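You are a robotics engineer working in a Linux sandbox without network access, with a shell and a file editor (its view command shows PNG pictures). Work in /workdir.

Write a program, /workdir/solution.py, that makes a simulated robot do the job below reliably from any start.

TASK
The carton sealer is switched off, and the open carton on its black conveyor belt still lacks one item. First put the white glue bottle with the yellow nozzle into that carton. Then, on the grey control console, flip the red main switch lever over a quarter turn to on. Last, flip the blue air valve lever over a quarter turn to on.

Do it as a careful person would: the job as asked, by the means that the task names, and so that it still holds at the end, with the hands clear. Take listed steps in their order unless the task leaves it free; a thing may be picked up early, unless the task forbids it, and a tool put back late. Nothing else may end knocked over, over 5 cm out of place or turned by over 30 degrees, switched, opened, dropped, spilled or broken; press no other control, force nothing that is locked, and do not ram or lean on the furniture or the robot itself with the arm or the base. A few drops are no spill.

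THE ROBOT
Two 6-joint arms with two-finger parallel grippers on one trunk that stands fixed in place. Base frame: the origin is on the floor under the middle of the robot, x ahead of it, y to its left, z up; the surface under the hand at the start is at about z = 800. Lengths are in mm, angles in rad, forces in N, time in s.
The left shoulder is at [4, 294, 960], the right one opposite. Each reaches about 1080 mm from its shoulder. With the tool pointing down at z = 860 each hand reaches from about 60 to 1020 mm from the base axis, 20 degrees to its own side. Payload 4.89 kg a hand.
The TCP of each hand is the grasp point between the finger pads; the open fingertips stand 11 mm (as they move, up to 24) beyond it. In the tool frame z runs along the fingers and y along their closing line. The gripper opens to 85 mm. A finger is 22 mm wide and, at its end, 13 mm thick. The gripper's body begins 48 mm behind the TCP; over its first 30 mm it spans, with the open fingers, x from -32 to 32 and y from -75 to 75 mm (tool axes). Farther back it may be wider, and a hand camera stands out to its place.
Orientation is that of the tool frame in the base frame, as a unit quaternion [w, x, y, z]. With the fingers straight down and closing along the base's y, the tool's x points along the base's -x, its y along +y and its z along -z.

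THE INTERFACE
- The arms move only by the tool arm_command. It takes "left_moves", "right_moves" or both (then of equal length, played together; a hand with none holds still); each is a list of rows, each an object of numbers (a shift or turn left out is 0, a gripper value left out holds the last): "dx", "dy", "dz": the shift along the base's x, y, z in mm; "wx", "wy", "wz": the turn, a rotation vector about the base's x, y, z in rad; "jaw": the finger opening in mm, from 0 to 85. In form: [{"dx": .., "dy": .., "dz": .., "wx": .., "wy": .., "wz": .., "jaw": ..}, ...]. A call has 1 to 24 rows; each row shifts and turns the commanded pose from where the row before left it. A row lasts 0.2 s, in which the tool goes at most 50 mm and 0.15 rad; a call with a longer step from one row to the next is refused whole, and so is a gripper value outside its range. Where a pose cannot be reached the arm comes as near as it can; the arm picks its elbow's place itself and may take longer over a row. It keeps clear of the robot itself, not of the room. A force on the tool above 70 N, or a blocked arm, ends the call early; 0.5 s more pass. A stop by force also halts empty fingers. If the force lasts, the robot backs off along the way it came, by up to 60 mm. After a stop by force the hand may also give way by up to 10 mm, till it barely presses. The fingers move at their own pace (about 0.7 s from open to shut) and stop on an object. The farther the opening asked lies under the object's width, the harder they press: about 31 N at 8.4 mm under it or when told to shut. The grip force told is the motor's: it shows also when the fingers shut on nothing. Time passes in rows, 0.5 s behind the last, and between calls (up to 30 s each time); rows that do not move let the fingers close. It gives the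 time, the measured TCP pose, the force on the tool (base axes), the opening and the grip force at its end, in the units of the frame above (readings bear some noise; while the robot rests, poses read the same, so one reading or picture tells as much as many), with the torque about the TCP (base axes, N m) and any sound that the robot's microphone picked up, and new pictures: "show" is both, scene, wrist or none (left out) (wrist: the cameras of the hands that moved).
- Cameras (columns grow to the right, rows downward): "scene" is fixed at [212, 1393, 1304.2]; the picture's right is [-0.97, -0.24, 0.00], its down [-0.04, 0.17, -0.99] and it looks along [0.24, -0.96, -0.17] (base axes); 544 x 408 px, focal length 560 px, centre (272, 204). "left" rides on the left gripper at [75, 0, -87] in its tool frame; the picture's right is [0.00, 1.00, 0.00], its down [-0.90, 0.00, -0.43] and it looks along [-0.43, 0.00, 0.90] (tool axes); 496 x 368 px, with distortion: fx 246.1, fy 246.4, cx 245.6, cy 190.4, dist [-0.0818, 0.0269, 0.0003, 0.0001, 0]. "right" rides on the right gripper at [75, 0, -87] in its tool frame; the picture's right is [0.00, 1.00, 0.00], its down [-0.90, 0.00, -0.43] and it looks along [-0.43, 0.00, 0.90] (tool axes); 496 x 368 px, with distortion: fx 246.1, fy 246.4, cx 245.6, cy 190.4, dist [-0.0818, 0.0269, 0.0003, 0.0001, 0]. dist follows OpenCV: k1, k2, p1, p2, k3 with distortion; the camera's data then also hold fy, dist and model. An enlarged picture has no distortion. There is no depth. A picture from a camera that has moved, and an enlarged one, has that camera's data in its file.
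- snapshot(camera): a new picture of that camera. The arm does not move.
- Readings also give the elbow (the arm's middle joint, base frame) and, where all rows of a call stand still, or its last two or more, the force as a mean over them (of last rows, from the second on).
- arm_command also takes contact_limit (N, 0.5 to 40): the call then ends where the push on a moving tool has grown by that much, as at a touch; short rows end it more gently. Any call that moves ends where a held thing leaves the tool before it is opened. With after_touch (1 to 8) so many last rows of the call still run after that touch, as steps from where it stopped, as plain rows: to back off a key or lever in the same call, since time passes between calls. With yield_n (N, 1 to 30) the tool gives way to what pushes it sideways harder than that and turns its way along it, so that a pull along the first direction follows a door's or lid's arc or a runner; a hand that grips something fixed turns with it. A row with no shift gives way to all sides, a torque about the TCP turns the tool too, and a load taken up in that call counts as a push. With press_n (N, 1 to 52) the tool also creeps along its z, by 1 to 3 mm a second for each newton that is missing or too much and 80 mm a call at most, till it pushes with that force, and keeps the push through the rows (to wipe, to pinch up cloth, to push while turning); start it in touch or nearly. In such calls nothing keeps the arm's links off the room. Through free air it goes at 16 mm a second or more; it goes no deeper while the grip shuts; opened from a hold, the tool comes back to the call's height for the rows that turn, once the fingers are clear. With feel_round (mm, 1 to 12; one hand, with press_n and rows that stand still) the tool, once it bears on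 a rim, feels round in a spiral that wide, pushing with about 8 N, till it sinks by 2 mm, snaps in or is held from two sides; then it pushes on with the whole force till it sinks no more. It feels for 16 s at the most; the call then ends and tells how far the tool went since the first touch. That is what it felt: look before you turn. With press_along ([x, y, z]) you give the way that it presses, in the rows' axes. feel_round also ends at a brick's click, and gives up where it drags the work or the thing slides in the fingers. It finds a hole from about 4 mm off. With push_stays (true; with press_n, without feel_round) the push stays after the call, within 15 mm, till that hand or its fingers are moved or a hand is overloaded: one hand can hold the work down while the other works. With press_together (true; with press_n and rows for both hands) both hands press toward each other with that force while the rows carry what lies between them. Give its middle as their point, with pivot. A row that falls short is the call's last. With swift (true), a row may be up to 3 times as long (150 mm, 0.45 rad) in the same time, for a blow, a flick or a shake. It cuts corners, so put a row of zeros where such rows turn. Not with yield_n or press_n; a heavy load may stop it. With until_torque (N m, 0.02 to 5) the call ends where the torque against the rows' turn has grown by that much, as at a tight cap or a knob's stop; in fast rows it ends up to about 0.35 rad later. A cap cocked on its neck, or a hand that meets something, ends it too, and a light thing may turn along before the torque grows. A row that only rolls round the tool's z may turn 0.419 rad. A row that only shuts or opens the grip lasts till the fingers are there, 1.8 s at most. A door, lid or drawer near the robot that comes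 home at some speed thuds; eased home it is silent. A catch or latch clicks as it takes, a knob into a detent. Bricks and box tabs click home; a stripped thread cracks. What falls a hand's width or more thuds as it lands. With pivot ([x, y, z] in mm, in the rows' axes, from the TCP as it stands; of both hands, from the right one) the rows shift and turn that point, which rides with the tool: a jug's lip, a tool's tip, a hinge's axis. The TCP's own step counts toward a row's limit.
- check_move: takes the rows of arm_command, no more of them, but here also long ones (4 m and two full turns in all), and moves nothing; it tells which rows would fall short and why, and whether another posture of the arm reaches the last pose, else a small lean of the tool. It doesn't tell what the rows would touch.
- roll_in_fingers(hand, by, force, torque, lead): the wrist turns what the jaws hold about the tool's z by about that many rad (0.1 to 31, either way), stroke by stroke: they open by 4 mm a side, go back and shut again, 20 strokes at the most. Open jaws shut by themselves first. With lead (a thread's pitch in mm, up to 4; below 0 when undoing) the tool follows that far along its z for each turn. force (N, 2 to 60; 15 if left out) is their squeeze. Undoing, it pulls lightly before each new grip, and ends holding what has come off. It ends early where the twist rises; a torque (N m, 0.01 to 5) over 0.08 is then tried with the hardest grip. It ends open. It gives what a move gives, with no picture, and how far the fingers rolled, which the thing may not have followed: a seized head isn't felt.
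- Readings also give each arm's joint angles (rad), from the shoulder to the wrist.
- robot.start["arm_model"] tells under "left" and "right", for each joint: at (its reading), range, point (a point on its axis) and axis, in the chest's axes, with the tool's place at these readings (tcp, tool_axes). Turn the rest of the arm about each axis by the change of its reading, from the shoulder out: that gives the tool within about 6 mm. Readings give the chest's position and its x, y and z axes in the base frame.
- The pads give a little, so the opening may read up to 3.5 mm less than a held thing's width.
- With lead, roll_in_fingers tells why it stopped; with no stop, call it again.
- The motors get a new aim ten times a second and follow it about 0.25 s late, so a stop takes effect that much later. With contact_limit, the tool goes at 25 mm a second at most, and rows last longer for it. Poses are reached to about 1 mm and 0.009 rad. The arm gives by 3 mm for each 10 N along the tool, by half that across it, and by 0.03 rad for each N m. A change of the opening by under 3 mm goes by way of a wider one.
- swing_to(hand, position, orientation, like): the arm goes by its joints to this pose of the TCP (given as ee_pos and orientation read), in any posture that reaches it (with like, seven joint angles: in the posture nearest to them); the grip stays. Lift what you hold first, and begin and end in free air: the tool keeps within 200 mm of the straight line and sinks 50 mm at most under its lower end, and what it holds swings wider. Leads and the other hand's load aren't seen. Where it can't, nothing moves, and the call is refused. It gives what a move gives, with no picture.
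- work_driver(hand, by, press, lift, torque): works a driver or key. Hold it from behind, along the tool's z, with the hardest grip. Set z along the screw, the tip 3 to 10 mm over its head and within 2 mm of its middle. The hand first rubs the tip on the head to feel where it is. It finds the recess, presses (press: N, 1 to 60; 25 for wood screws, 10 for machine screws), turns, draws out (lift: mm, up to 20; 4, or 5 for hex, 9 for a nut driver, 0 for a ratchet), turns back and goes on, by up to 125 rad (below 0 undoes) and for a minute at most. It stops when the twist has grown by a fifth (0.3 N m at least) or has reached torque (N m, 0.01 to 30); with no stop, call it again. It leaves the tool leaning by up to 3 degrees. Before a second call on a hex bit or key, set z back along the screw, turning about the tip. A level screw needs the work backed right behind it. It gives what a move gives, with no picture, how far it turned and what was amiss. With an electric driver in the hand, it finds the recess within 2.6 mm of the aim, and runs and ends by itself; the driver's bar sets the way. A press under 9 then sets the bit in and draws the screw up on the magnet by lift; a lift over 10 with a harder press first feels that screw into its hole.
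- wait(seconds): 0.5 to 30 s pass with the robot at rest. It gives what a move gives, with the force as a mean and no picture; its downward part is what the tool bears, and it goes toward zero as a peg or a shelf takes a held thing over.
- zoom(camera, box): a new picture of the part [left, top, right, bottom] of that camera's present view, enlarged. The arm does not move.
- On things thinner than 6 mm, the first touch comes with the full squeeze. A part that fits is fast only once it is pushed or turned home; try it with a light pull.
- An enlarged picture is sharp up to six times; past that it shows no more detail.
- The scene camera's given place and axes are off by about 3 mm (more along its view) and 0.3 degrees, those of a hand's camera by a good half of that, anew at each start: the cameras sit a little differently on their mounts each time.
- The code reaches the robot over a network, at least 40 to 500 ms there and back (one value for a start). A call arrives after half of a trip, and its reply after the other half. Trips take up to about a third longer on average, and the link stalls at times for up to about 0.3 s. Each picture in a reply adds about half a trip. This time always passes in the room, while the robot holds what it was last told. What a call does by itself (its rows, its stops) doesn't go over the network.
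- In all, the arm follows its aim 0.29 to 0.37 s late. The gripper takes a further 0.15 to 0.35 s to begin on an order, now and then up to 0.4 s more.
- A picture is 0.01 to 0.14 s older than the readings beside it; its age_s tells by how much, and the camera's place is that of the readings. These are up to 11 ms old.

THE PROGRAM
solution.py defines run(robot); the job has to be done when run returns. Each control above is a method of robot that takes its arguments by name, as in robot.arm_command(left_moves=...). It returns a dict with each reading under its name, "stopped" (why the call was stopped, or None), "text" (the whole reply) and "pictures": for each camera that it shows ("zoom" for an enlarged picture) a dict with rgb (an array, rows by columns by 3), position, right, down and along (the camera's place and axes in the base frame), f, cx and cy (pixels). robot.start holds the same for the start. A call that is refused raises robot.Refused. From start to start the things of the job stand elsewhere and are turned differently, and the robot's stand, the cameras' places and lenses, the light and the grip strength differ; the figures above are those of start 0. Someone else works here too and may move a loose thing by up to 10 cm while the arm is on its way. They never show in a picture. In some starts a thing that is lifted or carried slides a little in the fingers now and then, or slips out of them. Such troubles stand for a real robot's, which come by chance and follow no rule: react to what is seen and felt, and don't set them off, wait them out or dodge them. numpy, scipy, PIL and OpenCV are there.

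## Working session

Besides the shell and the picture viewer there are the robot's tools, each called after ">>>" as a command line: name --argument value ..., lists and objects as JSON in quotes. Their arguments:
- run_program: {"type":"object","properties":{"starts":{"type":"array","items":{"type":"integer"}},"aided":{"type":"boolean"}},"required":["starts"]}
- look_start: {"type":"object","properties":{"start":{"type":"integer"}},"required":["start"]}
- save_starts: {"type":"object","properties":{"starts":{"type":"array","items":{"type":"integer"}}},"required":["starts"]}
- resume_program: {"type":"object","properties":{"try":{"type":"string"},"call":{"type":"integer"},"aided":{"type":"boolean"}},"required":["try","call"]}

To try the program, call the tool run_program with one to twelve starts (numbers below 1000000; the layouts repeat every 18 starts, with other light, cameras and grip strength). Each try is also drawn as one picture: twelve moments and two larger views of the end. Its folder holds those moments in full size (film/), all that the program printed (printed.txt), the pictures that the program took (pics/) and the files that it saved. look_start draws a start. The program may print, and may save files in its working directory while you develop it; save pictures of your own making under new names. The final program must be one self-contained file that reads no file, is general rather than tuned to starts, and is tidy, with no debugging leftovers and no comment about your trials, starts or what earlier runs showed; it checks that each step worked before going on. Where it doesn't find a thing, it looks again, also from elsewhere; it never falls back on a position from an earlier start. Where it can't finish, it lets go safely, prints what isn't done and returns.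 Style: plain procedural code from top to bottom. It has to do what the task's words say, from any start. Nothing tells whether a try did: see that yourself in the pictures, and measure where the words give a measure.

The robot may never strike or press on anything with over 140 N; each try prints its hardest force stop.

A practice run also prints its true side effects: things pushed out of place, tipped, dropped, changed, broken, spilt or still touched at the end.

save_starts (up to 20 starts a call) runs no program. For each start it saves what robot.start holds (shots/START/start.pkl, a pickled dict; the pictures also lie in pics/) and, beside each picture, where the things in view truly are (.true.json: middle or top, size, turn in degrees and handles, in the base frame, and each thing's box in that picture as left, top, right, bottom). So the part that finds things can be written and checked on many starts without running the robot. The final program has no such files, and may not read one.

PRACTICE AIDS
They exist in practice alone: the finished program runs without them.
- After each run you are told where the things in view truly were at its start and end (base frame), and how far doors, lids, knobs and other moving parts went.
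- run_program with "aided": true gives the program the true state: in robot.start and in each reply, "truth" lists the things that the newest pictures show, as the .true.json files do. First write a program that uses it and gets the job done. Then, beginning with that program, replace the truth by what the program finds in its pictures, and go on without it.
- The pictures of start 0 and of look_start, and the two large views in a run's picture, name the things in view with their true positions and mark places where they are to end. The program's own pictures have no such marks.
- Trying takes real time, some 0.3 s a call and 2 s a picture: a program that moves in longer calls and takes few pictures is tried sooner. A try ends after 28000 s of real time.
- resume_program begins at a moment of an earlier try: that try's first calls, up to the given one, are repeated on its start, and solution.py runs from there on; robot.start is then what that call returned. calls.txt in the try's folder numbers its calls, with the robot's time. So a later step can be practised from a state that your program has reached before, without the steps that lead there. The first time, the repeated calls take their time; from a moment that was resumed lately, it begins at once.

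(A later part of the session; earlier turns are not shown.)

>>> run_program --starts '[0,1,2,3,4,5,6,7,8]' --aided true

```text
start 0: the program ran to its end; ended at 17 s after 6 calls; force stops 0; side effects: none; picture: runs/005_start0/film.png
truly, at the start (base frame, mm): craft glue bottle middle [429.0, 354.0, 887.0], turned 78.0 degrees; main switch middle [590.0, -70.0, 872.0], turned to 0.0 degrees (shut 0.0, open 90.0); air valve middle [590.0, -150.0, 872.0], turned to 0.0 degrees (shut 0.0, open 90.0); reset button middle [505.0, -175.0, 866.0], slid to -0.0 (shut 0.0, open 5.0); stop button middle [505.0, -120.0, 866.0], slid to -0.0 (shut 0.0, open 5.0); jog button middle [505.0, -230.0, 866.0], slid to -0.0 (shut 0.0, open 5.0); start button middle [505.0, -65.0, 866.0], slid to -0.0 (shut 0.0, open 5.0)
truly, at the end (base frame, mm): craft glue bottle middle [429.0, 354.0, 887.0], turned 78.0 degrees; open carton top [906.0, 157.0, 814.0], turned 130.0 degrees; main switch middle [590.0, -70.0, 872.0], turned to 0.0 degrees (shut 0.0, open 90.0); air valve middle [590.0, -150.0, 872.0], turned to 0.0 degrees (shut 0.0, open 90.0); back flap of the open carton middle [814.0, 78.0, 1120.0], turned to -3.0 degrees (shut 90.0, open 0.0); leading flap of the open carton middle [801.0, 280.0, 1113.0], turned to 17.0 degrees (shut 90.0, open 0.0); reset button middle [505.0, -175.0, 866.0], slid to -0.0 (shut 0.0, open 5.0); stop button middle [505.0, -120.0, 866.0], slid to -0.0 (shut 0.0, open 5.0); front flap of the open carton middle [997.0, 235.0, 1120.0], turned to -2.0 degrees (shut 90.0, open 0.0); jog button middle [505.0, -230.0, 866.0], slid to -0.0 (shut 0.0, open 5.0); start button middle [505.0, -65.0, 866.0], slid to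 -0.0 (shut 0.0, open 5.0)
truly, parts that move: main switch turns from 0 (shut) to 90 (open) degrees: 0 at the start, 0 to 0 on the way, 0 at the end; air valve turns from 0 (shut) to 90 (open) degrees: 0 at the start, 0 to 0 on the way, 0 at the end; reset button slides from 0 (shut) to 5 (open) mm: -0 at the start, -0 to -0 on the way, -0 at the end; stop button slides from 0 (shut) to 5 (open) mm: -0 at the start, -0 to -0 on the way, -0 at the end; jog button slides from 0 (shut) to 5 (open) mm: -0 at the start, -0 to -0 on the way, -0 at the end; start button slides from 0 (shut) to 5 (open) mm: -0 at the start, -0 to -0 on the way, -0 at the end; leading flap of the open carton turns from 90 (shut) to 0 (open) degrees: 17 at the start, 17 to 17 on the way, 17 at the end; back flap of the open carton turns from 90 (shut) to 0 (open) degrees: -3 at the start, -3 to -3 on the way, -3 at the end

start 1: the program ran to its end; ended at 19 s after 6 calls; force stops 0; side effects: none; picture: runs/005_start1/film.png
truly, at the start (base frame, mm): craft glue bottle middle [388.0, 417.0, 887.0], turned 3.0 degrees; main switch middle [590.0, -120.0, 872.0], turned to 0.0 degrees (shut 0.0, open 90.0); air valve middle [590.0, -200.0, 872.0], turned to 0.0 degrees (shut 0.0, open 90.0); stop button middle [505.0, -170.0, 866.0], slid to -0.0 (shut 0.0, open 5.0); reset button middle [505.0, -225.0, 866.0], slid to -0.0 (shut 0.0, open 5.0); start button middle [505.0, -115.0, 866.0], slid to -0.0 (shut 0.0, open 5.0); jog button middle [505.0, -280.0, 866.0], slid to -0.0 (shut 0.0, open 5.0); speed dial middle [590.0, -275.0, 872.0], turned to 45.0 degrees (shut 0.0, open 90.0); back flap of the open carton middle [826.0, -98.0, 1120.0], turned to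 -3.0 degrees (shut 90.0, open 0.0); arm button middle [505.0, -335.0, 866.0], slid to -0.0 (shut 0.0, open 5.0); counter zero button middle [505.0, -390.0, 866.0], slid to -0.0 (shut 0.0, open 5.0)
truly, at the end (base frame, mm): craft glue bottle middle [388.0, 417.0, 887.0], turned 3.0 degrees; open carton top [946.0, -80.0, 814.0], turned 99.0 degrees; main switch middle [590.0, -120.0, 872.0], turned to 0.0 degrees (shut 0.0, open 90.0); air valve middle [590.0, -200.0, 872.0], turned to 0.0 degrees (shut 0.0, open 90.0); stop button middle [505.0, -170.0, 866.0], slid to -0.0 (shut 0.0, open 5.0); reset button middle [505.0, -225.0, 866.0], slid to -0.0 (shut 0.0, open 5.0); leading flap of the open carton middle [922.0, 79.0, 1113.0], turned to 17.0 degrees (shut 90.0, open 0.0); start button middle [505.0, -115.0, 866.0], slid to -0.0 (shut 0.0, open 5.0); jog button middle [505.0, -280.0, 866.0], slid to -0.0 (shut 0.0, open 5.0); speed dial middle [590.0, -275.0, 872.0], turned to 45.0 degrees (shut 0.0, open 90.0); back flap of the open carton middle [826.0, -98.0, 1120.0], turned to -3.0 degrees (shut 90.0, open 0.0); arm button middle [505.0, -335.0, 866.0], slid to -0.0 (shut 0.0, open 5.0); counter zero button middle [505.0, -390.0, 866.0], slid to -0.0 (shut 0.0, open 5.0)
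truly, parts that move: main switch turns from 0 (shut) to 90 (open) degrees: 0 at the start, 0 to 0 on the way, 0 at the end; air valve turns from 0 (shut) to 90 (open) degrees: 0 at the start, 0 to 0 on the way, 0 at the end; stop button slides from 0 (shut) to 5 (open) mm: -0 at the start, -0 to -0 on the way, -0 at the end; reset button slides from 0 (shut) to 5 (open) mm: -0 at the start, -0 to -0 on the way, -0 at the end; start button slides from 0 (shut) to 5 (open) mm: -0 at the start, -0 to -0 on the way, -0 at the end; jog button slides from 0 (shut) to 5 (open) mm: -0 at the start, -0 to -0 on the way, -0 at the end; speed dial turns from 0 (shut) to 90 (open) degrees: 45 at the start, 45 to 45 on the way, 45 at the end; back flap of the open carton turns from 90 (shut) to 0 (open) degrees: -3 at the start, -3 to -3 on the way, -3 at the end

start 2: the program ran to its end; ended at 18 s after 6 calls; force stops 0; side effects: none; picture: runs/005_start2/film.png
truly, at the start (base frame, mm): craft glue bottle middle [301.0, 348.0, 887.0], turned -165.0 degrees; main switch middle [640.0, -120.0, 872.0], turned to 0.0 degrees (shut 0.0, open 90.0); air valve middle [640.0, -200.0, 872.0], turned to 0.0 degrees (shut 0.0, open 90.0)
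truly, at the end (base frame, mm): craft glue bottle middle [301.0, 348.0, 887.0], turned -165.0 degrees; open carton top [932.0, 80.0, 814.0], turned -11.0 degrees; main switch middle [640.0, -120.0, 872.0], turned to 0.0 degrees (shut 0.0, open 90.0); air valve middle [640.0, -200.0, 872.0], turned to 0.0 degrees (shut 0.0, open 90.0); trailing flap of the open carton middle [760.0, 113.0, 1115.0], turned to 3.0 degrees (shut 90.0, open 0.0); back flap of the open carton middle [955.0, 199.0, 1120.0], turned to -3.0 degrees (shut 90.0, open 0.0); front flap of the open carton middle [910.0, -38.0, 1120.0], turned to -2.0 degrees (shut 90.0, open 0.0)
truly, parts that move: main switch turns from 0 (shut) to 90 (open) degrees: 0 at the start, 0 to 0 on the way, 0 at the end; air valve turns from 0 (shut) to 90 (open) degrees: 0 at the start, 0 to 0 on the way, 0 at the end; trailing flap of the open carton turns from 90 (shut) to 0 (open) degrees: 3 at the start, 3 to 3 on the way, 3 at the end; back flap of the open carton turns from 90 (shut) to 0 (open) degrees: -3 at the start, -3 to -3 on the way, -3 at the end; front flap of the open carton turns from 90 (shut) to 0 (open) degrees: -2 at the start, -2 to -2 on the way, -2 at the end

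start 3: the program ran to its end; ended at 17 s after 6 calls; force stops 0; side effects: none; picture: runs/005_start3/film.png
truly, at the start (base frame, mm): craft glue bottle middle [430.0, 96.0, 887.0], turned 10.0 degrees; main switch middle [640.0, -70.0, 872.0], turned to 0.0 degrees (shut 0.0, open 90.0); air valve middle [640.0, -150.0, 872.0], turned to 0.0 degrees (shut 0.0, open 90.0)
truly, at the end (base frame, mm): craft glue bottle middle [430.0, 96.0, 887.0], turned 10.0 degrees; open carton top [968.0, 151.0, 814.0], turned 76.0 degrees; main switch middle [640.0, -70.0, 872.0], turned to 0.0 degrees (shut 0.0, open 90.0); air valve middle [640.0, -150.0, 872.0], turned to 0.0 degrees (shut 0.0, open 90.0); back flap of the open carton middle [851.0, 181.0, 1120.0], turned to -3.0 degrees (shut 90.0, open 0.0); trailing flap of the open carton middle [924.0, -19.0, 1115.0], turned to 3.0 degrees (shut 90.0, open 0.0)
truly, parts that move: main switch turns from 0 (shut) to 90 (open) degrees: 0 at the start, 0 to 0 on the way, 0 at the end; air valve turns from 0 (shut) to 90 (open) degrees: 0 at the start, 0 to 0 on the way, 0 at the end; start button slides from 0 (shut) to 5 (open) mm: -0 at the start, -0 to -0 on the way, -0 at the end; stop button slides from 0 (shut) to 5 (open) mm: -0 at the start, -0 to -0 on the way, -0 at the end; reset button slides from 0 (shut) to 5 (open) mm: -0 at the start, -0 to -0 on the way, -0 at the end; jog button slides from 0 (shut) to 5 (open) mm: -0 at the start, -0 to -0 on the way, -0 at the end; speed dial turns from 0 (shut) to 90 (open) degrees: 45 at the start, 45 to 45 on the way, 45 at the end; back flap of the open carton turns from 90 (shut) to 0 (open) degrees: -3 at the start, -3 to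 -3 on the way, -3 at the end

start 4: the program ran to its end; ended at 19 s after 6 calls; force stops 0; side effects: none; picture: runs/005_start4/film.png
truly, at the start (base frame, mm): craft glue bottle middle [377.0, 535.0, 887.0], turned 54.0 degrees; main switch middle [640.0, -20.0, 872.0], turned to 0.0 degrees (shut 0.0, open 90.0); air valve middle [640.0, -100.0, 872.0], turned to 0.0 degrees (shut 0.0, open 90.0); light bulb box middle [555.0, 301.0, 859.0], turned -82.0 degrees
truly, at the end (base frame, mm): craft glue bottle middle [377.0, 535.0, 887.0], turned 54.0 degrees; open carton top [999.0, 3.0, 814.0], turned -174.0 degrees; main switch middle [640.0, -20.0, 872.0], turned to 0.0 degrees (shut 0.0, open 90.0); air valve middle [640.0, -100.0, 872.0], turned to 0.0 degrees (shut 0.0, open 90.0); leading flap of the open carton middle [839.0, -14.0, 1113.0], turned to 17.0 degrees (shut 90.0, open 0.0); front flap of the open carton middle [986.0, 122.0, 1120.0], turned to -2.0 degrees (shut 90.0, open 0.0)
truly, parts that move: main switch turns from 0 (shut) to 90 (open) degrees: 0 at the start, 0 to 0 on the way, 0 at the end; air valve turns from 0 (shut) to 90 (open) degrees: 0 at the start, 0 to 0 on the way, 0 at the end; leading flap of the open carton turns from 90 (shut) to 0 (open) degrees: 17 at the start, 17 to 17 on the way, 17 at the end; front flap of the open carton turns from 90 (shut) to 0 (open) degrees: -2 at the start, -2 to -2 on the way, -2 at the end

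start 5: the program ran to its end; ended at 18 s after 6 calls; force stops 0; side effects: none; picture: runs/005_start5/film.png
truly, at the start (base frame, mm): craft glue bottle middle [381.0, 25.0, 887.0], turned -23.0 degrees; main switch middle [640.0, -20.0, 872.0], turned to 0.0 degrees (shut 0.0, open 90.0); air valve middle [640.0, -100.0, 872.0], turned to 0.0 degrees (shut 0.0, open 90.0)
truly, at the end (base frame, mm): craft glue bottle middle [381.0, 25.0, 887.0], turned -23.0 degrees; open carton top [909.0, 166.0, 814.0], turned -64.0 degrees; main switch middle [640.0, -20.0, 872.0], turned to 0.0 degrees (shut 0.0, open 90.0); air valve middle [640.0, -100.0, 872.0], turned to 0.0 degrees (shut 0.0, open 90.0); front flap of the open carton middle [801.0, 113.0, 1120.0], turned to -2.0 degrees (shut 90.0, open 0.0); trailing flap of the open carton middle [832.0, 323.0, 1115.0], turned to 3.0 degrees (shut 90.0, open 0.0); leading flap of the open carton middle [980.0, 21.0, 1113.0], turned to 17.0 degrees (shut 90.0, open 0.0); back flap of the open carton middle [1018.0, 220.0, 1120.0], turned to -3.0 degrees (shut 90.0, open 0.0)
truly, parts that move: main switch turns from 0 (shut) to 90 (open) degrees: 0 at the start, 0 to 0 on the way, 0 at the end; air valve turns from 0 (shut) to 90 (open) degrees: 0 at the start, 0 to 0 on the way, 0 at the end; start button slides from 0 (shut) to 5 (open) mm: -0 at the start, -0 to -0 on the way, -0 at the end; stop button slides from 0 (shut) to 5 (open) mm: -0 at the start, -0 to -0 on the way, -0 at the end; reset button slides from 0 (shut) to 5 (open) mm: -0 at the start, -0 to -0 on the way, -0 at the end; jog button slides from 0 (shut) to 5 (open) mm: -0 at the start, -0 to -0 on the way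, -0 at the end; arm button slides from 0 (shut) to 5 (open) mm: -0 at the start, -0 to -0 on the way, -0 at the end; speed dial turns from 0 (shut) to 90 (open) degrees: 45 at the start, 45 to 45 on the way, 45 at the end

start 6: the program ran to its end; ended at 20 s after 6 calls; force stops 0; side effects: none; picture: runs/005_start6/film.png
truly, at the start (base frame, mm): craft glue bottle middle [315.0, 476.0, 887.0], turned -140.0 degrees; main switch middle [640.0, -20.0, 872.0], turned to 0.0 degrees (shut 0.0, open 90.0); air valve middle [640.0, -100.0, 872.0], turned to 0.0 degrees (shut 0.0, open 90.0); front flap of the open carton middle [800.0, 256.0, 1120.0], turned to -2.0 degrees (shut 90.0, open 0.0); light bulb box middle [555.0, 304.0, 859.0], turned -82.0 degrees; light bulb box middle [560.0, 404.0, 859.0], turned -96.0 degrees; trailing flap of the open carton middle [858.0, 460.0, 1115.0], turned to 3.0 degrees (shut 90.0, open 0.0); box of wood screws middle [560.0, 174.0, 826.0], turned -87.0 degrees
truly, at the end (base frame, mm): craft glue bottle middle [315.0, 476.0, 887.0], turned -140.0 degrees; open carton top [914.0, 294.0, 814.0], turned -71.0 degrees; main switch middle [640.0, -20.0, 872.0], turned to 0.0 degrees (shut 0.0, open 90.0); air valve middle [640.0, -100.0, 872.0], turned to 0.0 degrees (shut 0.0, open 90.0); front flap of the open carton middle [800.0, 256.0, 1120.0], turned to -2.0 degrees (shut 90.0, open 0.0); leading flap of the open carton middle [965.0, 141.0, 1113.0], turned to 17.0 degrees (shut 90.0, open 0.0)
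truly, parts that move: main switch turns from 0 (shut) to 90 (open) degrees: 0 at the start, 0 to 0 on the way, 0 at the end; air valve turns from 0 (shut) to 90 (open) degrees: 0 at the start, 0 to 0 on the way, 0 at the end; front flap of the open carton turns from 90 (shut) to 0 (open) degrees: -2 at the start, -2 to -2 on the way, -2 at the end; trailing flap of the open carton turns from 90 (shut) to 0 (open) degrees: 3 at the start, 3 to 3 on the way, 3 at the end; leading flap of the open carton turns from 90 (shut) to 0 (open) degrees: 17 at the start, 17 to 17 on the way, 17 at the end

start 7: the program ran to its end; ended at 18 s after 6 calls; force stops 0; side effects: none; picture: runs/005_start7/film.png
truly, at the start (base frame, mm): craft glue bottle middle [379.0, 3.0, 887.0], turned -87.0 degrees; main switch middle [590.0, -70.0, 872.0], turned to 0.0 degrees (shut 0.0, open 90.0); air valve middle [590.0, -150.0, 872.0], turned to 0.0 degrees (shut 0.0, open 90.0); light bulb box middle [474.0, 190.0, 859.0], turned -82.0 degrees; trailing flap of the open carton middle [749.0, 13.0, 1115.0], turned to 3.0 degrees (shut 90.0, open 0.0)
truly, at the end (base frame, mm): craft glue bottle middle [379.0, 3.0, 887.0], turned -87.0 degrees; open carton top [924.0, 22.0, 814.0], turned 3.0 degrees; main switch middle [590.0, -70.0, 872.0], turned to 0.0 degrees (shut 0.0, open 90.0); air valve middle [590.0, -150.0, 872.0], turned to 0.0 degrees (shut 0.0, open 90.0); trailing flap of the open carton middle [749.0, 13.0, 1115.0], turned to 3.0 degrees (shut 90.0, open 0.0); back flap of the open carton middle [917.0, 143.0, 1120.0], turned to -3.0 degrees (shut 90.0, open 0.0)
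truly, parts that move: main switch turns from 0 (shut) to 90 (open) degrees: 0 at the start, 0 to 0 on the way, 0 at the end; air valve turns from 0 (shut) to 90 (open) degrees: 0 at the start, 0 to 0 on the way, 0 at the end; trailing flap of the open carton turns from 90 (shut) to 0 (open) degrees: 3 at the start, 3 to 3 on the way, 3 at the end; start button slides from 0 (shut) to 5 (open) mm: -0 at the start, -0 to -0 on the way, -0 at the end; stop button slides from 0 (shut) to 5 (open) mm: -0 at the start, -0 to -0 on the way, -0 at the end; reset button slides from 0 (shut) to 5 (open) mm: -0 at the start, -0 to -0 on the way, -0 at the end; jog button slides from 0 (shut) to 5 (open) mm: -0 at the start, -0 to -0 on the way, -0 at the end; speed dial turns from 0 (shut) to 90 (open) degrees: 45 at the start, 45 to 45 on the way, 45 at the end

start 8: the program ran to its end; ended at 16 s after 6 calls; force stops 0; side effects: none; picture: runs/005_start8/film.png
truly, at the start (base frame, mm): craft glue bottle middle [386.0, 229.0, 887.0], turned 143.0 degrees; main switch middle [590.0, -70.0, 872.0], turned to 0.0 degrees (shut 0.0, open 90.0); air valve middle [590.0, -150.0, 872.0], turned to 0.0 degrees (shut 0.0, open 90.0); trailing flap of the open carton middle [753.0, -54.0, 1115.0], turned to 3.0 degrees (shut 90.0, open 0.0); jog button middle [505.0, -230.0, 866.0], slid to -0.0 (shut 0.0, open 5.0); reset button middle [505.0, -175.0, 866.0], slid to -0.0 (shut 0.0, open 5.0); arm button middle [505.0, -285.0, 866.0], slid to -0.0 (shut 0.0, open 5.0); stop button middle [505.0, -120.0, 866.0], slid to -0.0 (shut 0.0, open 5.0); counter zero button middle [505.0, -340.0, 866.0], slid to -0.0 (shut 0.0, open 5.0); speed dial middle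 [590.0, -225.0, 872.0], turned to 45.0 degrees (shut 0.0, open 90.0); front emergency stop middle [515.0, -405.0, 886.0], slid to 0.0 (shut 0.0, open 8.0); start button middle [505.0, -65.0, 866.0], slid to -0.0 (shut 0.0, open 5.0)
truly, at the end (base frame, mm): craft glue bottle middle [386.0, 229.0, 887.0], turned 143.0 degrees; open carton top [928.0, -56.0, 814.0], turned -1.0 degrees; main switch middle [590.0, -70.0, 872.0], turned to 0.0 degrees (shut 0.0, open 90.0); air valve middle [590.0, -150.0, 872.0], turned to 0.0 degrees (shut 0.0, open 90.0); back flap of the open carton middle [929.0, 65.0, 1120.0], turned to -3.0 degrees (shut 90.0, open 0.0); trailing flap of the open carton middle [753.0, -54.0, 1115.0], turned to 3.0 degrees (shut 90.0, open 0.0); jog button middle [505.0, -230.0, 866.0], slid to -0.0 (shut 0.0, open 5.0); reset button middle [505.0, -175.0, 866.0], slid to -0.0 (shut 0.0, open 5.0); arm button middle [505.0, -285.0, 866.0], slid to -0.0 (shut 0.0, open 5.0); stop button middle [505.0, -120.0, 866.0], slid to -0.0 (shut 0.0, open 5.0); counter zero button middle [505.0, -340.0, 866.0], slid to -0.0 (shut 0.0, open 5.0); speed dial middle [590.0, -225.0, 872.0], turned to 45.0 degrees (shut 0.0, open 90.0); front emergency stop middle [515.0, -405.0, 886.0], slid to 0.0 (shut 0.0, open 8.0); start button middle [505.0, -65.0, 866.0], slid to -0.0 (shut 0.0, open 5.0)
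truly, parts that move: main switch turns from 0 (shut) to 90 (open) degrees: 0 at the start, 0 to 0 on the way, 0 at the end; air valve turns from 0 (shut) to 90 (open) degrees: 0 at the start, 0 to 0 on the way, 0 at the end; trailing flap of the open carton turns from 90 (shut) to 0 (open) degrees: 3 at the start, 3 to 3 on the way, 3 at the end; jog button slides from 0 (shut) to 5 (open) mm: -0 at the start, -0 to -0 on the way, -0 at the end; reset button slides from 0 (shut) to 5 (open) mm: -0 at the start, -0 to -0 on the way, -0 at the end; arm button slides from 0 (shut) to 5 (open) mm: -0 at the start, -0 to -0 on the way, -0 at the end; stop button slides from 0 (shut) to 5 (open) mm: -0 at the start, -0 to -0 on the way, -0 at the end; counter zero button slides from 0 (shut) to 5 (open) mm: -0 at the start, -0 to -0 on the way, -0 at the end
```

>>> run_program --starts '[9,10,11,12,13,14,15,16,17]' --aided true

```text
start 9: the program ran to its end; ended at 19 s after 6 calls; force stops 0; side effects: none; picture: runs/006_start9/film.png
truly, at the start (base frame, mm): craft glue bottle middle [299.0, 274.0, 887.0], turned -8.0 degrees; main switch middle [590.0, -70.0, 872.0], turned to 0.0 degrees (shut 0.0, open 90.0); air valve middle [590.0, -150.0, 872.0], turned to 0.0 degrees (shut 0.0, open 90.0); arm button middle [505.0, -285.0, 866.0], slid to -0.0 (shut 0.0, open 5.0); front emergency stop middle [515.0, -405.0, 886.0], slid to 0.0 (shut 0.0, open 8.0); jog button middle [505.0, -230.0, 866.0], slid to -0.0 (shut 0.0, open 5.0); counter zero button middle [505.0, -340.0, 866.0], slid to -0.0 (shut 0.0, open 5.0); speed dial middle [590.0, -225.0, 872.0], turned to 45.0 degrees (shut 0.0, open 90.0); reset button middle [505.0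, -175.0, 866.0], slid to -0.0 (shut 0.0, open 5.0); stop button middle [505.0, -120.0, 866.0], slid to -0.0 (shut 0.0, open 5.0); leading flap of the open carton middle [848.0, -82.0, 1113.0], turned to 17.0 degrees (shut 90.0, open 0.0); start button middle [505.0, -65.0, 866.0], slid to -0.0 (shut 0.0, open 5.0)
truly, at the end (base frame, mm): craft glue bottle middle [299.0, 274.0, 887.0], turned -8.0 degrees; open carton top [933.0, 55.0, 814.0], turned -122.0 degrees; main switch middle [590.0, -70.0, 872.0], turned to 0.0 degrees (shut 0.0, open 90.0); air valve middle [590.0, -150.0, 872.0], turned to 0.0 degrees (shut 0.0, open 90.0); front flap of the open carton middle [831.0, 119.0, 1120.0], turned to -2.0 degrees (shut 90.0, open 0.0); arm button middle [505.0, -285.0, 866.0], slid to -0.0 (shut 0.0, open 5.0); front emergency stop middle [515.0, -405.0, 886.0], slid to 0.0 (shut 0.0, open 8.0); jog button middle [505.0, -230.0, 866.0], slid to -0.0 (shut 0.0, open 5.0); counter zero button middle [505.0, -340.0, 866.0], slid to -0.0 (shut 0.0, open 5.0); speed dial middle [590.0, -225.0, 872.0], turned to 45.0 degrees (shut 0.0, open 90.0); reset button middle [505.0, -175.0, 866.0], slid to -0.0 (shut 0.0, open 5.0); stop button middle [505.0, -120.0, 866.0], slid to -0.0 (shut 0.0, open 5.0); leading flap of the open carton middle [848.0, -82.0, 1113.0], turned to 17.0 degrees (shut 90.0, open 0.0); start button middle [505.0, -65.0, 866.0], slid to -0.0 (shut 0.0, open 5.0); trailing flap of the open carton middle [1026.0, 204.0, 1115.0], turned to 3.0 degrees (shut 90.0, open 0.0)
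truly, parts that move: main switch turns from 0 (shut) to 90 (open) degrees: 0 at the start, 0 to 0 on the way, 0 at the end; air valve turns from 0 (shut) to 90 (open) degrees: 0 at the start, 0 to 0 on the way, 0 at the end; arm button slides from 0 (shut) to 5 (open) mm: -0 at the start, -0 to -0 on the way, -0 at the end; front emergency stop slides from 0 (shut) to 8 (open) mm: 0 at the start, 0 to 0 on the way, 0 at the end; jog button slides from 0 (shut) to 5 (open) mm: -0 at the start, -0 to -0 on the way, -0 at the end; counter zero button slides from 0 (shut) to 5 (open) mm: -0 at the start, -0 to -0 on the way, -0 at the end; speed dial turns from 0 (shut) to 90 (open) degrees: 45 at the start, 45 to 45 on the way, 45 at the end; reset button slides from 0 (shut) to 5 (open) mm: -0 at the start, -0 to -0 on the way, -0 at the end

start 10: the program ran to its end; ended at 17 s after 6 calls; force stops 0; side effects: none; picture: runs/006_start10/film.png
truly, at the start (base frame, mm): craft glue bottle middle [389.0, 185.0, 887.0], turned 118.0 degrees; main switch middle [590.0, -70.0, 872.0], turned to 0.0 degrees (shut 0.0, open 90.0); air valve middle [590.0, -150.0, 872.0], turned to 0.0 degrees (shut 0.0, open 90.0); reset button middle [505.0, -175.0, 866.0], slid to -0.0 (shut 0.0, open 5.0); stop button middle [505.0, -120.0, 866.0], slid to -0.0 (shut 0.0, open 5.0); jog button middle [505.0, -230.0, 866.0], slid to -0.0 (shut 0.0, open 5.0); start button middle [505.0, -65.0, 866.0], slid to -0.0 (shut 0.0, open 5.0)
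truly, at the end (base frame, mm): craft glue bottle middle [389.0, 185.0, 887.0], turned 118.0 degrees; open carton top [885.0, -15.0, 814.0], turned -113.0 degrees; main switch middle [590.0, -70.0, 872.0], turned to 0.0 degrees (shut 0.0, open 90.0); air valve middle [590.0, -150.0, 872.0], turned to 0.0 degrees (shut 0.0, open 90.0); front flap of the open carton middle [774.0, 31.0, 1120.0], turned to -2.0 degrees (shut 90.0, open 0.0); trailing flap of the open carton middle [952.0, 147.0, 1115.0], turned to 3.0 degrees (shut 90.0, open 0.0); reset button middle [505.0, -175.0, 866.0], slid to -0.0 (shut 0.0, open 5.0); stop button middle [505.0, -120.0, 866.0], slid to -0.0 (shut 0.0, open 5.0); jog button middle [505.0, -230.0, 866.0], slid to -0.0 (shut 0.0, open 5.0); start button middle [505.0, -65.0, 866.0], slid to -0.0 (shut 0.0, open 5.0)
truly, parts that move: main switch turns from 0 (shut) to 90 (open) degrees: 0 at the start, 0 to 0 on the way, 0 at the end; air valve turns from 0 (shut) to 90 (open) degrees: 0 at the start, 0 to 0 on the way, 0 at the end; reset button slides from 0 (shut) to 5 (open) mm: -0 at the start, -0 to -0 on the way, -0 at the end; stop button slides from 0 (shut) to 5 (open) mm: -0 at the start, -0 to -0 on the way, -0 at the end; jog button slides from 0 (shut) to 5 (open) mm: -0 at the start, -0 to -0 on the way, -0 at the end; start button slides from 0 (shut) to 5 (open) mm: -0 at the start, -0 to -0 on the way, -0 at the end; front flap of the open carton turns from 90 (shut) to 0 (open) degrees: -2 at the start, -2 to -2 on the way, -2 at the end; trailing flap of the open carton turns from 90 (shut) to 0 (open) degrees: 3 at the start, 3 to 3 on the way, 3 at the end

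start 11: the program ran to its end; ended at 17 s after 6 calls; force stops 0; side effects: none; picture: runs/006_start11/film.png
truly, at the start (base frame, mm): craft glue bottle middle [394.0, 261.0, 887.0], turned -56.0 degrees; main switch middle [640.0, -70.0, 872.0], turned to 0.0 degrees (shut 0.0, open 90.0); air valve middle [640.0, -150.0, 872.0], turned to 0.0 degrees (shut 0.0, open 90.0)
truly, at the end (base frame, mm): craft glue bottle middle [394.0, 261.0, 887.0], turned -56.0 degrees; open carton top [989.0, 85.0, 814.0], turned -170.0 degrees; main switch middle [640.0, -70.0, 872.0], turned to 0.0 degrees (shut 0.0, open 90.0); air valve middle [640.0, -150.0, 872.0], turned to 0.0 degrees (shut 0.0, open 90.0); leading flap of the open carton middle [830.0, 56.0, 1113.0], turned to 17.0 degrees (shut 90.0, open 0.0); front flap of the open carton middle [968.0, 203.0, 1120.0], turned to -2.0 degrees (shut 90.0, open 0.0)
truly, parts that move: main switch turns from 0 (shut) to 90 (open) degrees: 0 at the start, 0 to 0 on the way, 0 at the end; air valve turns from 0 (shut) to 90 (open) degrees: 0 at the start, 0 to 0 on the way, 0 at the end; start button slides from 0 (shut) to 5 (open) mm: -0 at the start, -0 to -0 on the way, -0 at the end; leading flap of the open carton turns from 90 (shut) to 0 (open) degrees: 17 at the start, 17 to 17 on the way, 17 at the end; front flap of the open carton turns from 90 (shut) to 0 (open) degrees: -2 at the start, -2 to -2 on the way, -2 at the end

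start 12: the program ran to its end; ended at 19 s after 6 calls; force stops 0; side effects: none; picture: runs/006_start12/film.png
truly, at the start (base frame, mm): craft glue bottle middle [356.0, 291.0, 887.0], turned 88.0 degrees; main switch middle [590.0, -120.0, 872.0], turned to 0.0 degrees (shut 0.0, open 90.0); air valve middle [590.0, -200.0, 872.0], turned to 0.0 degrees (shut 0.0, open 90.0); jog button middle [505.0, -280.0, 866.0], slid to -0.0 (shut 0.0, open 5.0); light bulb box middle [473.0, 140.0, 859.0], turned -82.0 degrees; arm button middle [505.0, -335.0, 866.0], slid to -0.0 (shut 0.0, open 5.0)
truly, at the end (base frame, mm): craft glue bottle middle [356.0, 291.0, 887.0], turned 88.0 degrees; open carton top [925.0, 1.0, 814.0], turned -103.0 degrees; main switch middle [590.0, -120.0, 872.0], turned to 0.0 degrees (shut 0.0, open 90.0); air valve middle [590.0, -200.0, 872.0], turned to 0.0 degrees (shut 0.0, open 90.0); front flap of the open carton middle [808.0, 29.0, 1120.0], turned to -2.0 degrees (shut 90.0, open 0.0); trailing flap of the open carton middle [966.0, 171.0, 1115.0], turned to 3.0 degrees (shut 90.0, open 0.0); jog button middle [505.0, -280.0, 866.0], slid to -0.0 (shut 0.0, open 5.0); arm button middle [505.0, -335.0, 866.0], slid to -0.0 (shut 0.0, open 5.0)
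truly, parts that move: main switch turns from 0 (shut) to 90 (open) degrees: 0 at the start, 0 to 0 on the way, 0 at the end; air valve turns from 0 (shut) to 90 (open) degrees: 0 at the start, 0 to 0 on the way, 0 at the end; jog button slides from 0 (shut) to 5 (open) mm: -0 at the start, -0 to -0 on the way, -0 at the end; arm button slides from 0 (shut) to 5 (open) mm: -0 at the start, -0 to -0 on the way, -0 at the end; front flap of the open carton turns from 90 (shut) to 0 (open) degrees: -2 at the start, -2 to -2 on the way, -2 at the end; trailing flap of the open carton turns from 90 (shut) to 0 (open) degrees: 3 at the start, 3 to 3 on the way, 3 at the end

start 13: the program ran to its end; ended at 18 s after 6 calls; force stops 0; side effects: none; picture: runs/006_start13/film.png
truly, at the start (base frame, mm): craft glue bottle middle [384.0, 449.0, 887.0], turned 19.0 degrees; main switch middle [590.0, -20.0, 872.0], turned to 0.0 degrees (shut 0.0, open 90.0); air valve middle [590.0, -100.0, 872.0], turned to 0.0 degrees (shut 0.0, open 90.0); back flap of the open carton middle [734.0, 309.0, 1120.0], turned to -3.0 degrees (shut 90.0, open 0.0); light bulb box middle [505.0, 301.0, 859.0], turned -82.0 degrees; light bulb box middle [510.0, 401.0, 859.0], turned -96.0 degrees; leading flap of the open carton middle [821.0, 491.0, 1113.0], turned to 17.0 degrees (shut 90.0, open 0.0); trailing flap of the open carton middle [888.0, 161.0, 1115.0], turned to 3.0 degrees (shut 90.0, open 0.0); box of wood screws middle [510.0, 171.0, 826.0], turned -87.0 degrees; box of wood screws middle [605.0, 311.0, 826.0], turned -88.0 degrees; light bulb box middle [610.0, 441.0, 859.0], turned -86.0 degrees
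truly, at the end (base frame, mm): craft glue bottle middle [384.0, 449.0, 887.0], turned 19.0 degrees; open carton top [853.0, 333.0, 814.0], turned 101.0 degrees; main switch middle [590.0, -20.0, 872.0], turned to 0.0 degrees (shut 0.0, open 90.0); air valve middle [590.0, -100.0, 872.0], turned to 0.0 degrees (shut 0.0, open 90.0); trailing flap of the open carton middle [888.0, 161.0, 1115.0], turned to 3.0 degrees (shut 90.0, open 0.0); back flap of the open carton middle [734.0, 309.0, 1120.0], turned to -3.0 degrees (shut 90.0, open 0.0)
truly, parts that move: main switch turns from 0 (shut) to 90 (open) degrees: 0 at the start, 0 to 0 on the way, 0 at the end; air valve turns from 0 (shut) to 90 (open) degrees: 0 at the start, 0 to 0 on the way, 0 at the end; back flap of the open carton turns from 90 (shut) to 0 (open) degrees: -3 at the start, -3 to -3 on the way, -3 at the end; leading flap of the open carton turns from 90 (shut) to 0 (open) degrees: 17 at the start, 17 to 17 on the way, 17 at the end; trailing flap of the open carton turns from 90 (shut) to 0 (open) degrees: 3 at the start, 3 to 3 on the way, 3 at the end

start 14: the program ran to its end; ended at 18 s after 6 calls; force stops 0; side effects: none; picture: runs/006_start14/film.png
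truly, at the start (base frame, mm): craft glue bottle middle [364.0, 144.0, 887.0], turned -121.0 degrees; main switch middle [590.0, -70.0, 872.0], turned to 0.0 degrees (shut 0.0, open 90.0); air valve middle [590.0, -150.0, 872.0], turned to 0.0 degrees (shut 0.0, open 90.0)
truly, at the end (base frame, mm): craft glue bottle middle [364.0, 144.0, 887.0], turned -121.0 degrees; open carton top [863.0, 202.0, 814.0], turned -128.0 degrees; main switch middle [590.0, -70.0, 872.0], turned to 0.0 degrees (shut 0.0, open 90.0); air valve middle [590.0, -150.0, 872.0], turned to 0.0 degrees (shut 0.0, open 90.0); leading flap of the open carton middle [763.0, 76.0, 1113.0], turned to 17.0 degrees (shut 90.0, open 0.0); front flap of the open carton middle [769.0, 277.0, 1120.0], turned to -2.0 degrees (shut 90.0, open 0.0); back flap of the open carton middle [958.0, 127.0, 1120.0], turned to -3.0 degrees (shut 90.0, open 0.0)
truly, parts that move: main switch turns from 0 (shut) to 90 (open) degrees: 0 at the start, 0 to 0 on the way, 0 at the end; air valve turns from 0 (shut) to 90 (open) degrees: 0 at the start, 0 to 0 on the way, 0 at the end; start button slides from 0 (shut) to 5 (open) mm: -0 at the start, -0 to -0 on the way, -0 at the end; leading flap of the open carton turns from 90 (shut) to 0 (open) degrees: 17 at the start, 17 to 17 on the way, 17 at the end; stop button slides from 0 (shut) to 5 (open) mm: -0 at the start, -0 to -0 on the way, -0 at the end; reset button slides from 0 (shut) to 5 (open) mm: -0 at the start, -0 to -0 on the way, -0 at the end; front flap of the open carton turns from 90 (shut) to 0 (open) degrees: -2 at the start, -2 to -2 on the way, -2 at the end; jog button slides from 0 (shut) to 5 (open) mm: -0 at the start, -0 to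 -0 on the way, -0 at the end

start 15: the program ran to its end; ended at 17 s after 6 calls; force stops 0; side effects: none; picture: runs/006_start15/film.png
truly, at the start (base frame, mm): craft glue bottle middle [382.0, 360.0, 887.0], turned 73.0 degrees; main switch middle [590.0, -70.0, 872.0], turned to 0.0 degrees (shut 0.0, open 90.0); air valve middle [590.0, -150.0, 872.0], turned to 0.0 degrees (shut 0.0, open 90.0)
truly, at the end (base frame, mm): craft glue bottle middle [382.0, 360.0, 887.0], turned 73.0 degrees; open carton top [919.0, 148.0, 814.0], turned -96.0 degrees; main switch middle [590.0, -70.0, 872.0], turned to 0.0 degrees (shut 0.0, open 90.0); air valve middle [590.0, -150.0, 872.0], turned to 0.0 degrees (shut 0.0, open 90.0); front flap of the open carton middle [799.0, 159.0, 1120.0], turned to -2.0 degrees (shut 90.0, open 0.0); leading flap of the open carton middle [904.0, -13.0, 1113.0], turned to 17.0 degrees (shut 90.0, open 0.0); trailing flap of the open carton middle [936.0, 322.0, 1115.0], turned to 3.0 degrees (shut 90.0, open 0.0); back flap of the open carton middle [1040.0, 136.0, 1120.0], turned to -3.0 degrees (shut 90.0, open 0.0)
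truly, parts that move: main switch turns from 0 (shut) to 90 (open) degrees: 0 at the start, 0 to 0 on the way, 0 at the end; air valve turns from 0 (shut) to 90 (open) degrees: 0 at the start, 0 to 0 on the way, 0 at the end; front flap of the open carton turns from 90 (shut) to 0 (open) degrees: -2 at the start, -2 to -2 on the way, -2 at the end; leading flap of the open carton turns from 90 (shut) to 0 (open) degrees: 17 at the start, 17 to 17 on the way, 17 at the end; trailing flap of the open carton turns from 90 (shut) to 0 (open) degrees: 3 at the start, 3 to 3 on the way, 3 at the end; back flap of the open carton turns from 90 (shut) to 0 (open) degrees: -3 at the start, -3 to -3 on the way, -3 at the end

start 16: the program ran to its end; ended at 17 s after 6 calls; force stops 0; side effects: none; picture: runs/006_start16/film.png
truly, at the start (base frame, mm): craft glue bottle middle [250.0, 217.0, 887.0], turned 140.0 degrees; main switch middle [590.0, -70.0, 872.0], turned to 0.0 degrees (shut 0.0, open 90.0); air valve middle [590.0, -150.0, 872.0], turned to 0.0 degrees (shut 0.0, open 90.0); light bulb box middle [505.0, 239.0, 859.0], turned -82.0 degrees; start button middle [505.0, -65.0, 866.0], slid to -0.0 (shut 0.0, open 5.0); box of wood screws middle [510.0, 109.0, 826.0], turned -87.0 degrees
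truly, at the end (base frame, mm): craft glue bottle middle [250.0, 217.0, 887.0], turned 140.0 degrees; open carton top [903.0, -81.0, 814.0], turned 64.0 degrees; main switch middle [590.0, -70.0, 872.0], turned to 0.0 degrees (shut 0.0, open 90.0); air valve middle [590.0, -150.0, 872.0], turned to 0.0 degrees (shut 0.0, open 90.0); back flap of the open carton middle [794.0, -28.0, 1120.0], turned to -3.0 degrees (shut 90.0, open 0.0); leading flap of the open carton middle [973.0, 64.0, 1113.0], turned to 17.0 degrees (shut 90.0, open 0.0)
truly, parts that move: main switch turns from 0 (shut) to 90 (open) degrees: 0 at the start, 0 to 0 on the way, 0 at the end; air valve turns from 0 (shut) to 90 (open) degrees: 0 at the start, 0 to 0 on the way, 0 at the end; start button slides from 0 (shut) to 5 (open) mm: -0 at the start, -0 to -0 on the way, -0 at the end; back flap of the open carton turns from 90 (shut) to 0 (open) degrees: -3 at the start, -3 to -3 on the way, -3 at the end; leading flap of the open carton turns from 90 (shut) to 0 (open) degrees: 17 at the start, 17 to 17 on the way, 17 at the end

start 17: the program ran to its end; ended at 16 s after 6 calls; force stops 0; side effects: none; picture: runs/006_start17/film.png
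truly, at the start (base frame, mm): craft glue bottle middle [299.0, 252.0, 887.0], turned 68.0 degrees; main switch middle [590.0, -20.0, 872.0], turned to 0.0 degrees (shut 0.0, open 90.0); air valve middle [590.0, -100.0, 872.0], turned to 0.0 degrees (shut 0.0, open 90.0); front emergency stop middle [515.0, -355.0, 886.0], slid to 0.0 (shut 0.0, open 8.0); counter zero button middle [505.0, -290.0, 866.0], slid to -0.0 (shut 0.0, open 5.0); arm button middle [505.0, -235.0, 866.0], slid to -0.0 (shut 0.0, open 5.0); trailing flap of the open carton middle [843.0, -141.0, 1115.0], turned to 3.0 degrees (shut 90.0, open 0.0); jog button middle [505.0, -180.0, 866.0], slid to -0.0 (shut 0.0, open 5.0); speed dial middle [590.0, -175.0, 872.0], turned to 45.0 degrees (shut 0.0, open 90.0); reset button middle [505.0, -125.0, 866.0], slid to -0.0 (shut 0.0, open 5.0); stop button middle [505.0, -70.0, 866.0], slid to -0.0 (shut 0.0, open 5.0); light bulb box middle [505.0, 216.0, 859.0], turned -82.0 degrees; start button middle [505.0, -15.0, 866.0], slid to -0.0 (shut 0.0, open 5.0); back flap of the open carton middle [778.0, 62.0, 1120.0], turned to -3.0 degrees (shut 90.0, open 0.0)
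truly, at the end (base frame, mm): craft glue bottle middle [299.0, 252.0, 887.0], turned 68.0 degrees; open carton top [894.0, 27.0, 814.0], turned 73.0 degrees; main switch middle [590.0, -20.0, 872.0], turned to 0.0 degrees (shut 0.0, open 90.0); air valve middle [590.0, -100.0, 872.0], turned to 0.0 degrees (shut 0.0, open 90.0); front emergency stop middle [515.0, -355.0, 886.0], slid to 0.0 (shut 0.0, open 8.0); back flap of the open carton middle [778.0, 62.0, 1120.0], turned to -3.0 degrees (shut 90.0, open 0.0); counter zero button middle [505.0, -290.0, 866.0], slid to -0.0 (shut 0.0, open 5.0); arm button middle [505.0, -235.0, 866.0], slid to -0.0 (shut 0.0, open 5.0); trailing flap of the open carton middle [843.0, -141.0, 1115.0], turned to 3.0 degrees (shut 90.0, open 0.0); jog button middle [505.0, -180.0, 866.0], slid to -0.0 (shut 0.0, open 5.0); speed dial middle [590.0, -175.0, 872.0], turned to 45.0 degrees (shut 0.0, open 90.0); reset button middle [505.0, -125.0, 866.0], slid to -0.0 (shut 0.0, open 5.0); leading flap of the open carton middle [941.0, 181.0, 1113.0], turned to 17.0 degrees (shut 90.0, open 0.0); stop button middle [505.0, -70.0, 866.0], slid to -0.0 (shut 0.0, open 5.0)
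truly, parts that move: main switch turns from 0 (shut) to 90 (open) degrees: 0 at the start, 0 to 0 on the way, 0 at the end; air valve turns from 0 (shut) to 90 (open) degrees: 0 at the start, 0 to 0 on the way, 0 at the end; front emergency stop slides from 0 (shut) to 8 (open) mm: 0 at the start, 0 to 0 on the way, 0 at the end; counter zero button slides from 0 (shut) to 5 (open) mm: -0 at the start, -0 to -0 on the way, -0 at the end; arm button slides from 0 (shut) to 5 (open) mm: -0 at the start, -0 to -0 on the way, -0 at the end; trailing flap of the open carton turns from 90 (shut) to 0 (open) degrees: 3 at the start, 3 to 3 on the way, 3 at the end; jog button slides from 0 (shut) to 5 (open) mm: -0 at the start, -0 to -0 on the way, -0 at the end; speed dial turns from 0 (shut) to 90 (open) degrees: 45 at the start, 45 to 45 on the way, 45 at the end
```

```bash
cd /workdir; python3 - <<'E'
import pickle,glob,numpy as np,json
L={}
for s in range(18):
    f=glob.glob(f'runs/00[56]_start{s}/out.pkl')[0]
    o=pickle.load(open(f,'rb'))
    T={}
    for v in o:
        for t in v['truth']:
            T.setdefault(t['name'],t)
    c=T.get('open carton'); b=T['craft glue bottle']
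    if s==0: print(c)
    if c is None:
        print(s,'no carton',[ (n,t['pivot'],t['axis']) for n,t in T.items() if 'flap' in n]); continue
    p=c.get('top',c.get('centre'))
    L[s]=dict(carton=[p[0],p[1],c['yaw']],bottle=b['centre'][:2]+[b['yaw']],main=T['main switch']['centre'][:2])
    print(s,L[s],round(np.hypot(p[0]-60,p[1]-420)),round(np.hypot(p[0]-60,p[1]+420)))
json.dump(L,open('layouts.json','w'))
E
```

```text
{'name': 'open carton', 'top': [906.0, 157.0, 814.0], 'size': [336.0, 216.0], 'yaw': 130.0}
0 {'carton': [906.0, 157.0, 130.0], 'bottle': [429.0, 354.0, 78.0], 'main': [590.0, -70.0]} 886 1024
1 {'carton': [946.0, -80.0, 99.0], 'bottle': [388.0, 417.0, 3.0], 'main': [590.0, -120.0]} 1017 949
2 {'carton': [932.0, 80.0, -11.0], 'bottle': [301.0, 348.0, -165.0], 'main': [640.0, -120.0]} 936 1005
3 {'carton': [968.0, 151.0, 76.0], 'bottle': [430.0, 96.0, 10.0], 'main': [640.0, -70.0]} 947 1073
4 {'carton': [999.0, 3.0, -174.0], 'bottle': [377.0, 535.0, 54.0], 'main': [640.0, -20.0]} 1027 1030
5 {'carton': [909.0, 166.0, -64.0], 'bottle': [381.0, 25.0, -23.0], 'main': [640.0, -20.0]} 886 1032
6 {'carton': [914.0, 294.0, -71.0], 'bottle': [315.0, 476.0, -140.0], 'main': [640.0, -20.0]} 863 1113
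7 {'carton': [924.0, 22.0, 3.0], 'bottle': [379.0, 3.0, -87.0], 'main': [590.0, -70.0]} 951 970
8 {'carton': [928.0, -56.0, -1.0], 'bottle': [386.0, 229.0, 143.0], 'main': [590.0, -70.0]} 990 941
9 {'carton': [933.0, 55.0, -122.0], 'bottle': [299.0, 274.0, -8.0], 'main': [590.0, -70.0]} 946 994
10 {'carton': [885.0, -15.0, -113.0], 'bottle': [389.0, 185.0, 118.0], 'main': [590.0, -70.0]} 933 919
11 {'carton': [989.0, 85.0, -170.0], 'bottle': [394.0, 261.0, -56.0], 'main': [640.0, -70.0]} 988 1057
12 {'carton': [925.0, 1.0, -103.0], 'bottle': [356.0, 291.0, 88.0], 'main': [590.0, -120.0]} 961 962
13 {'carton': [853.0, 333.0, 101.0], 'bottle': [384.0, 449.0, 19.0], 'main': [590.0, -20.0]} 798 1094
14 {'carton': [863.0, 202.0, -128.0], 'bottle': [364.0, 144.0, -121.0], 'main': [590.0, -70.0]} 832 1016
15 {'carton': [919.0, 148.0, -96.0], 'bottle': [382.0, 360.0, 73.0], 'main': [590.0, -70.0]} 901 1030
16 {'carton': [903.0, -81.0, 64.0], 'bottle': [250.0, 217.0, 140.0], 'main': [590.0, -70.0]} 981 909
17 {'carton': [894.0, 27.0, 73.0], 'bottle': [299.0, 252.0, 68.0], 'main': [590.0, -20.0]} 922 946
```

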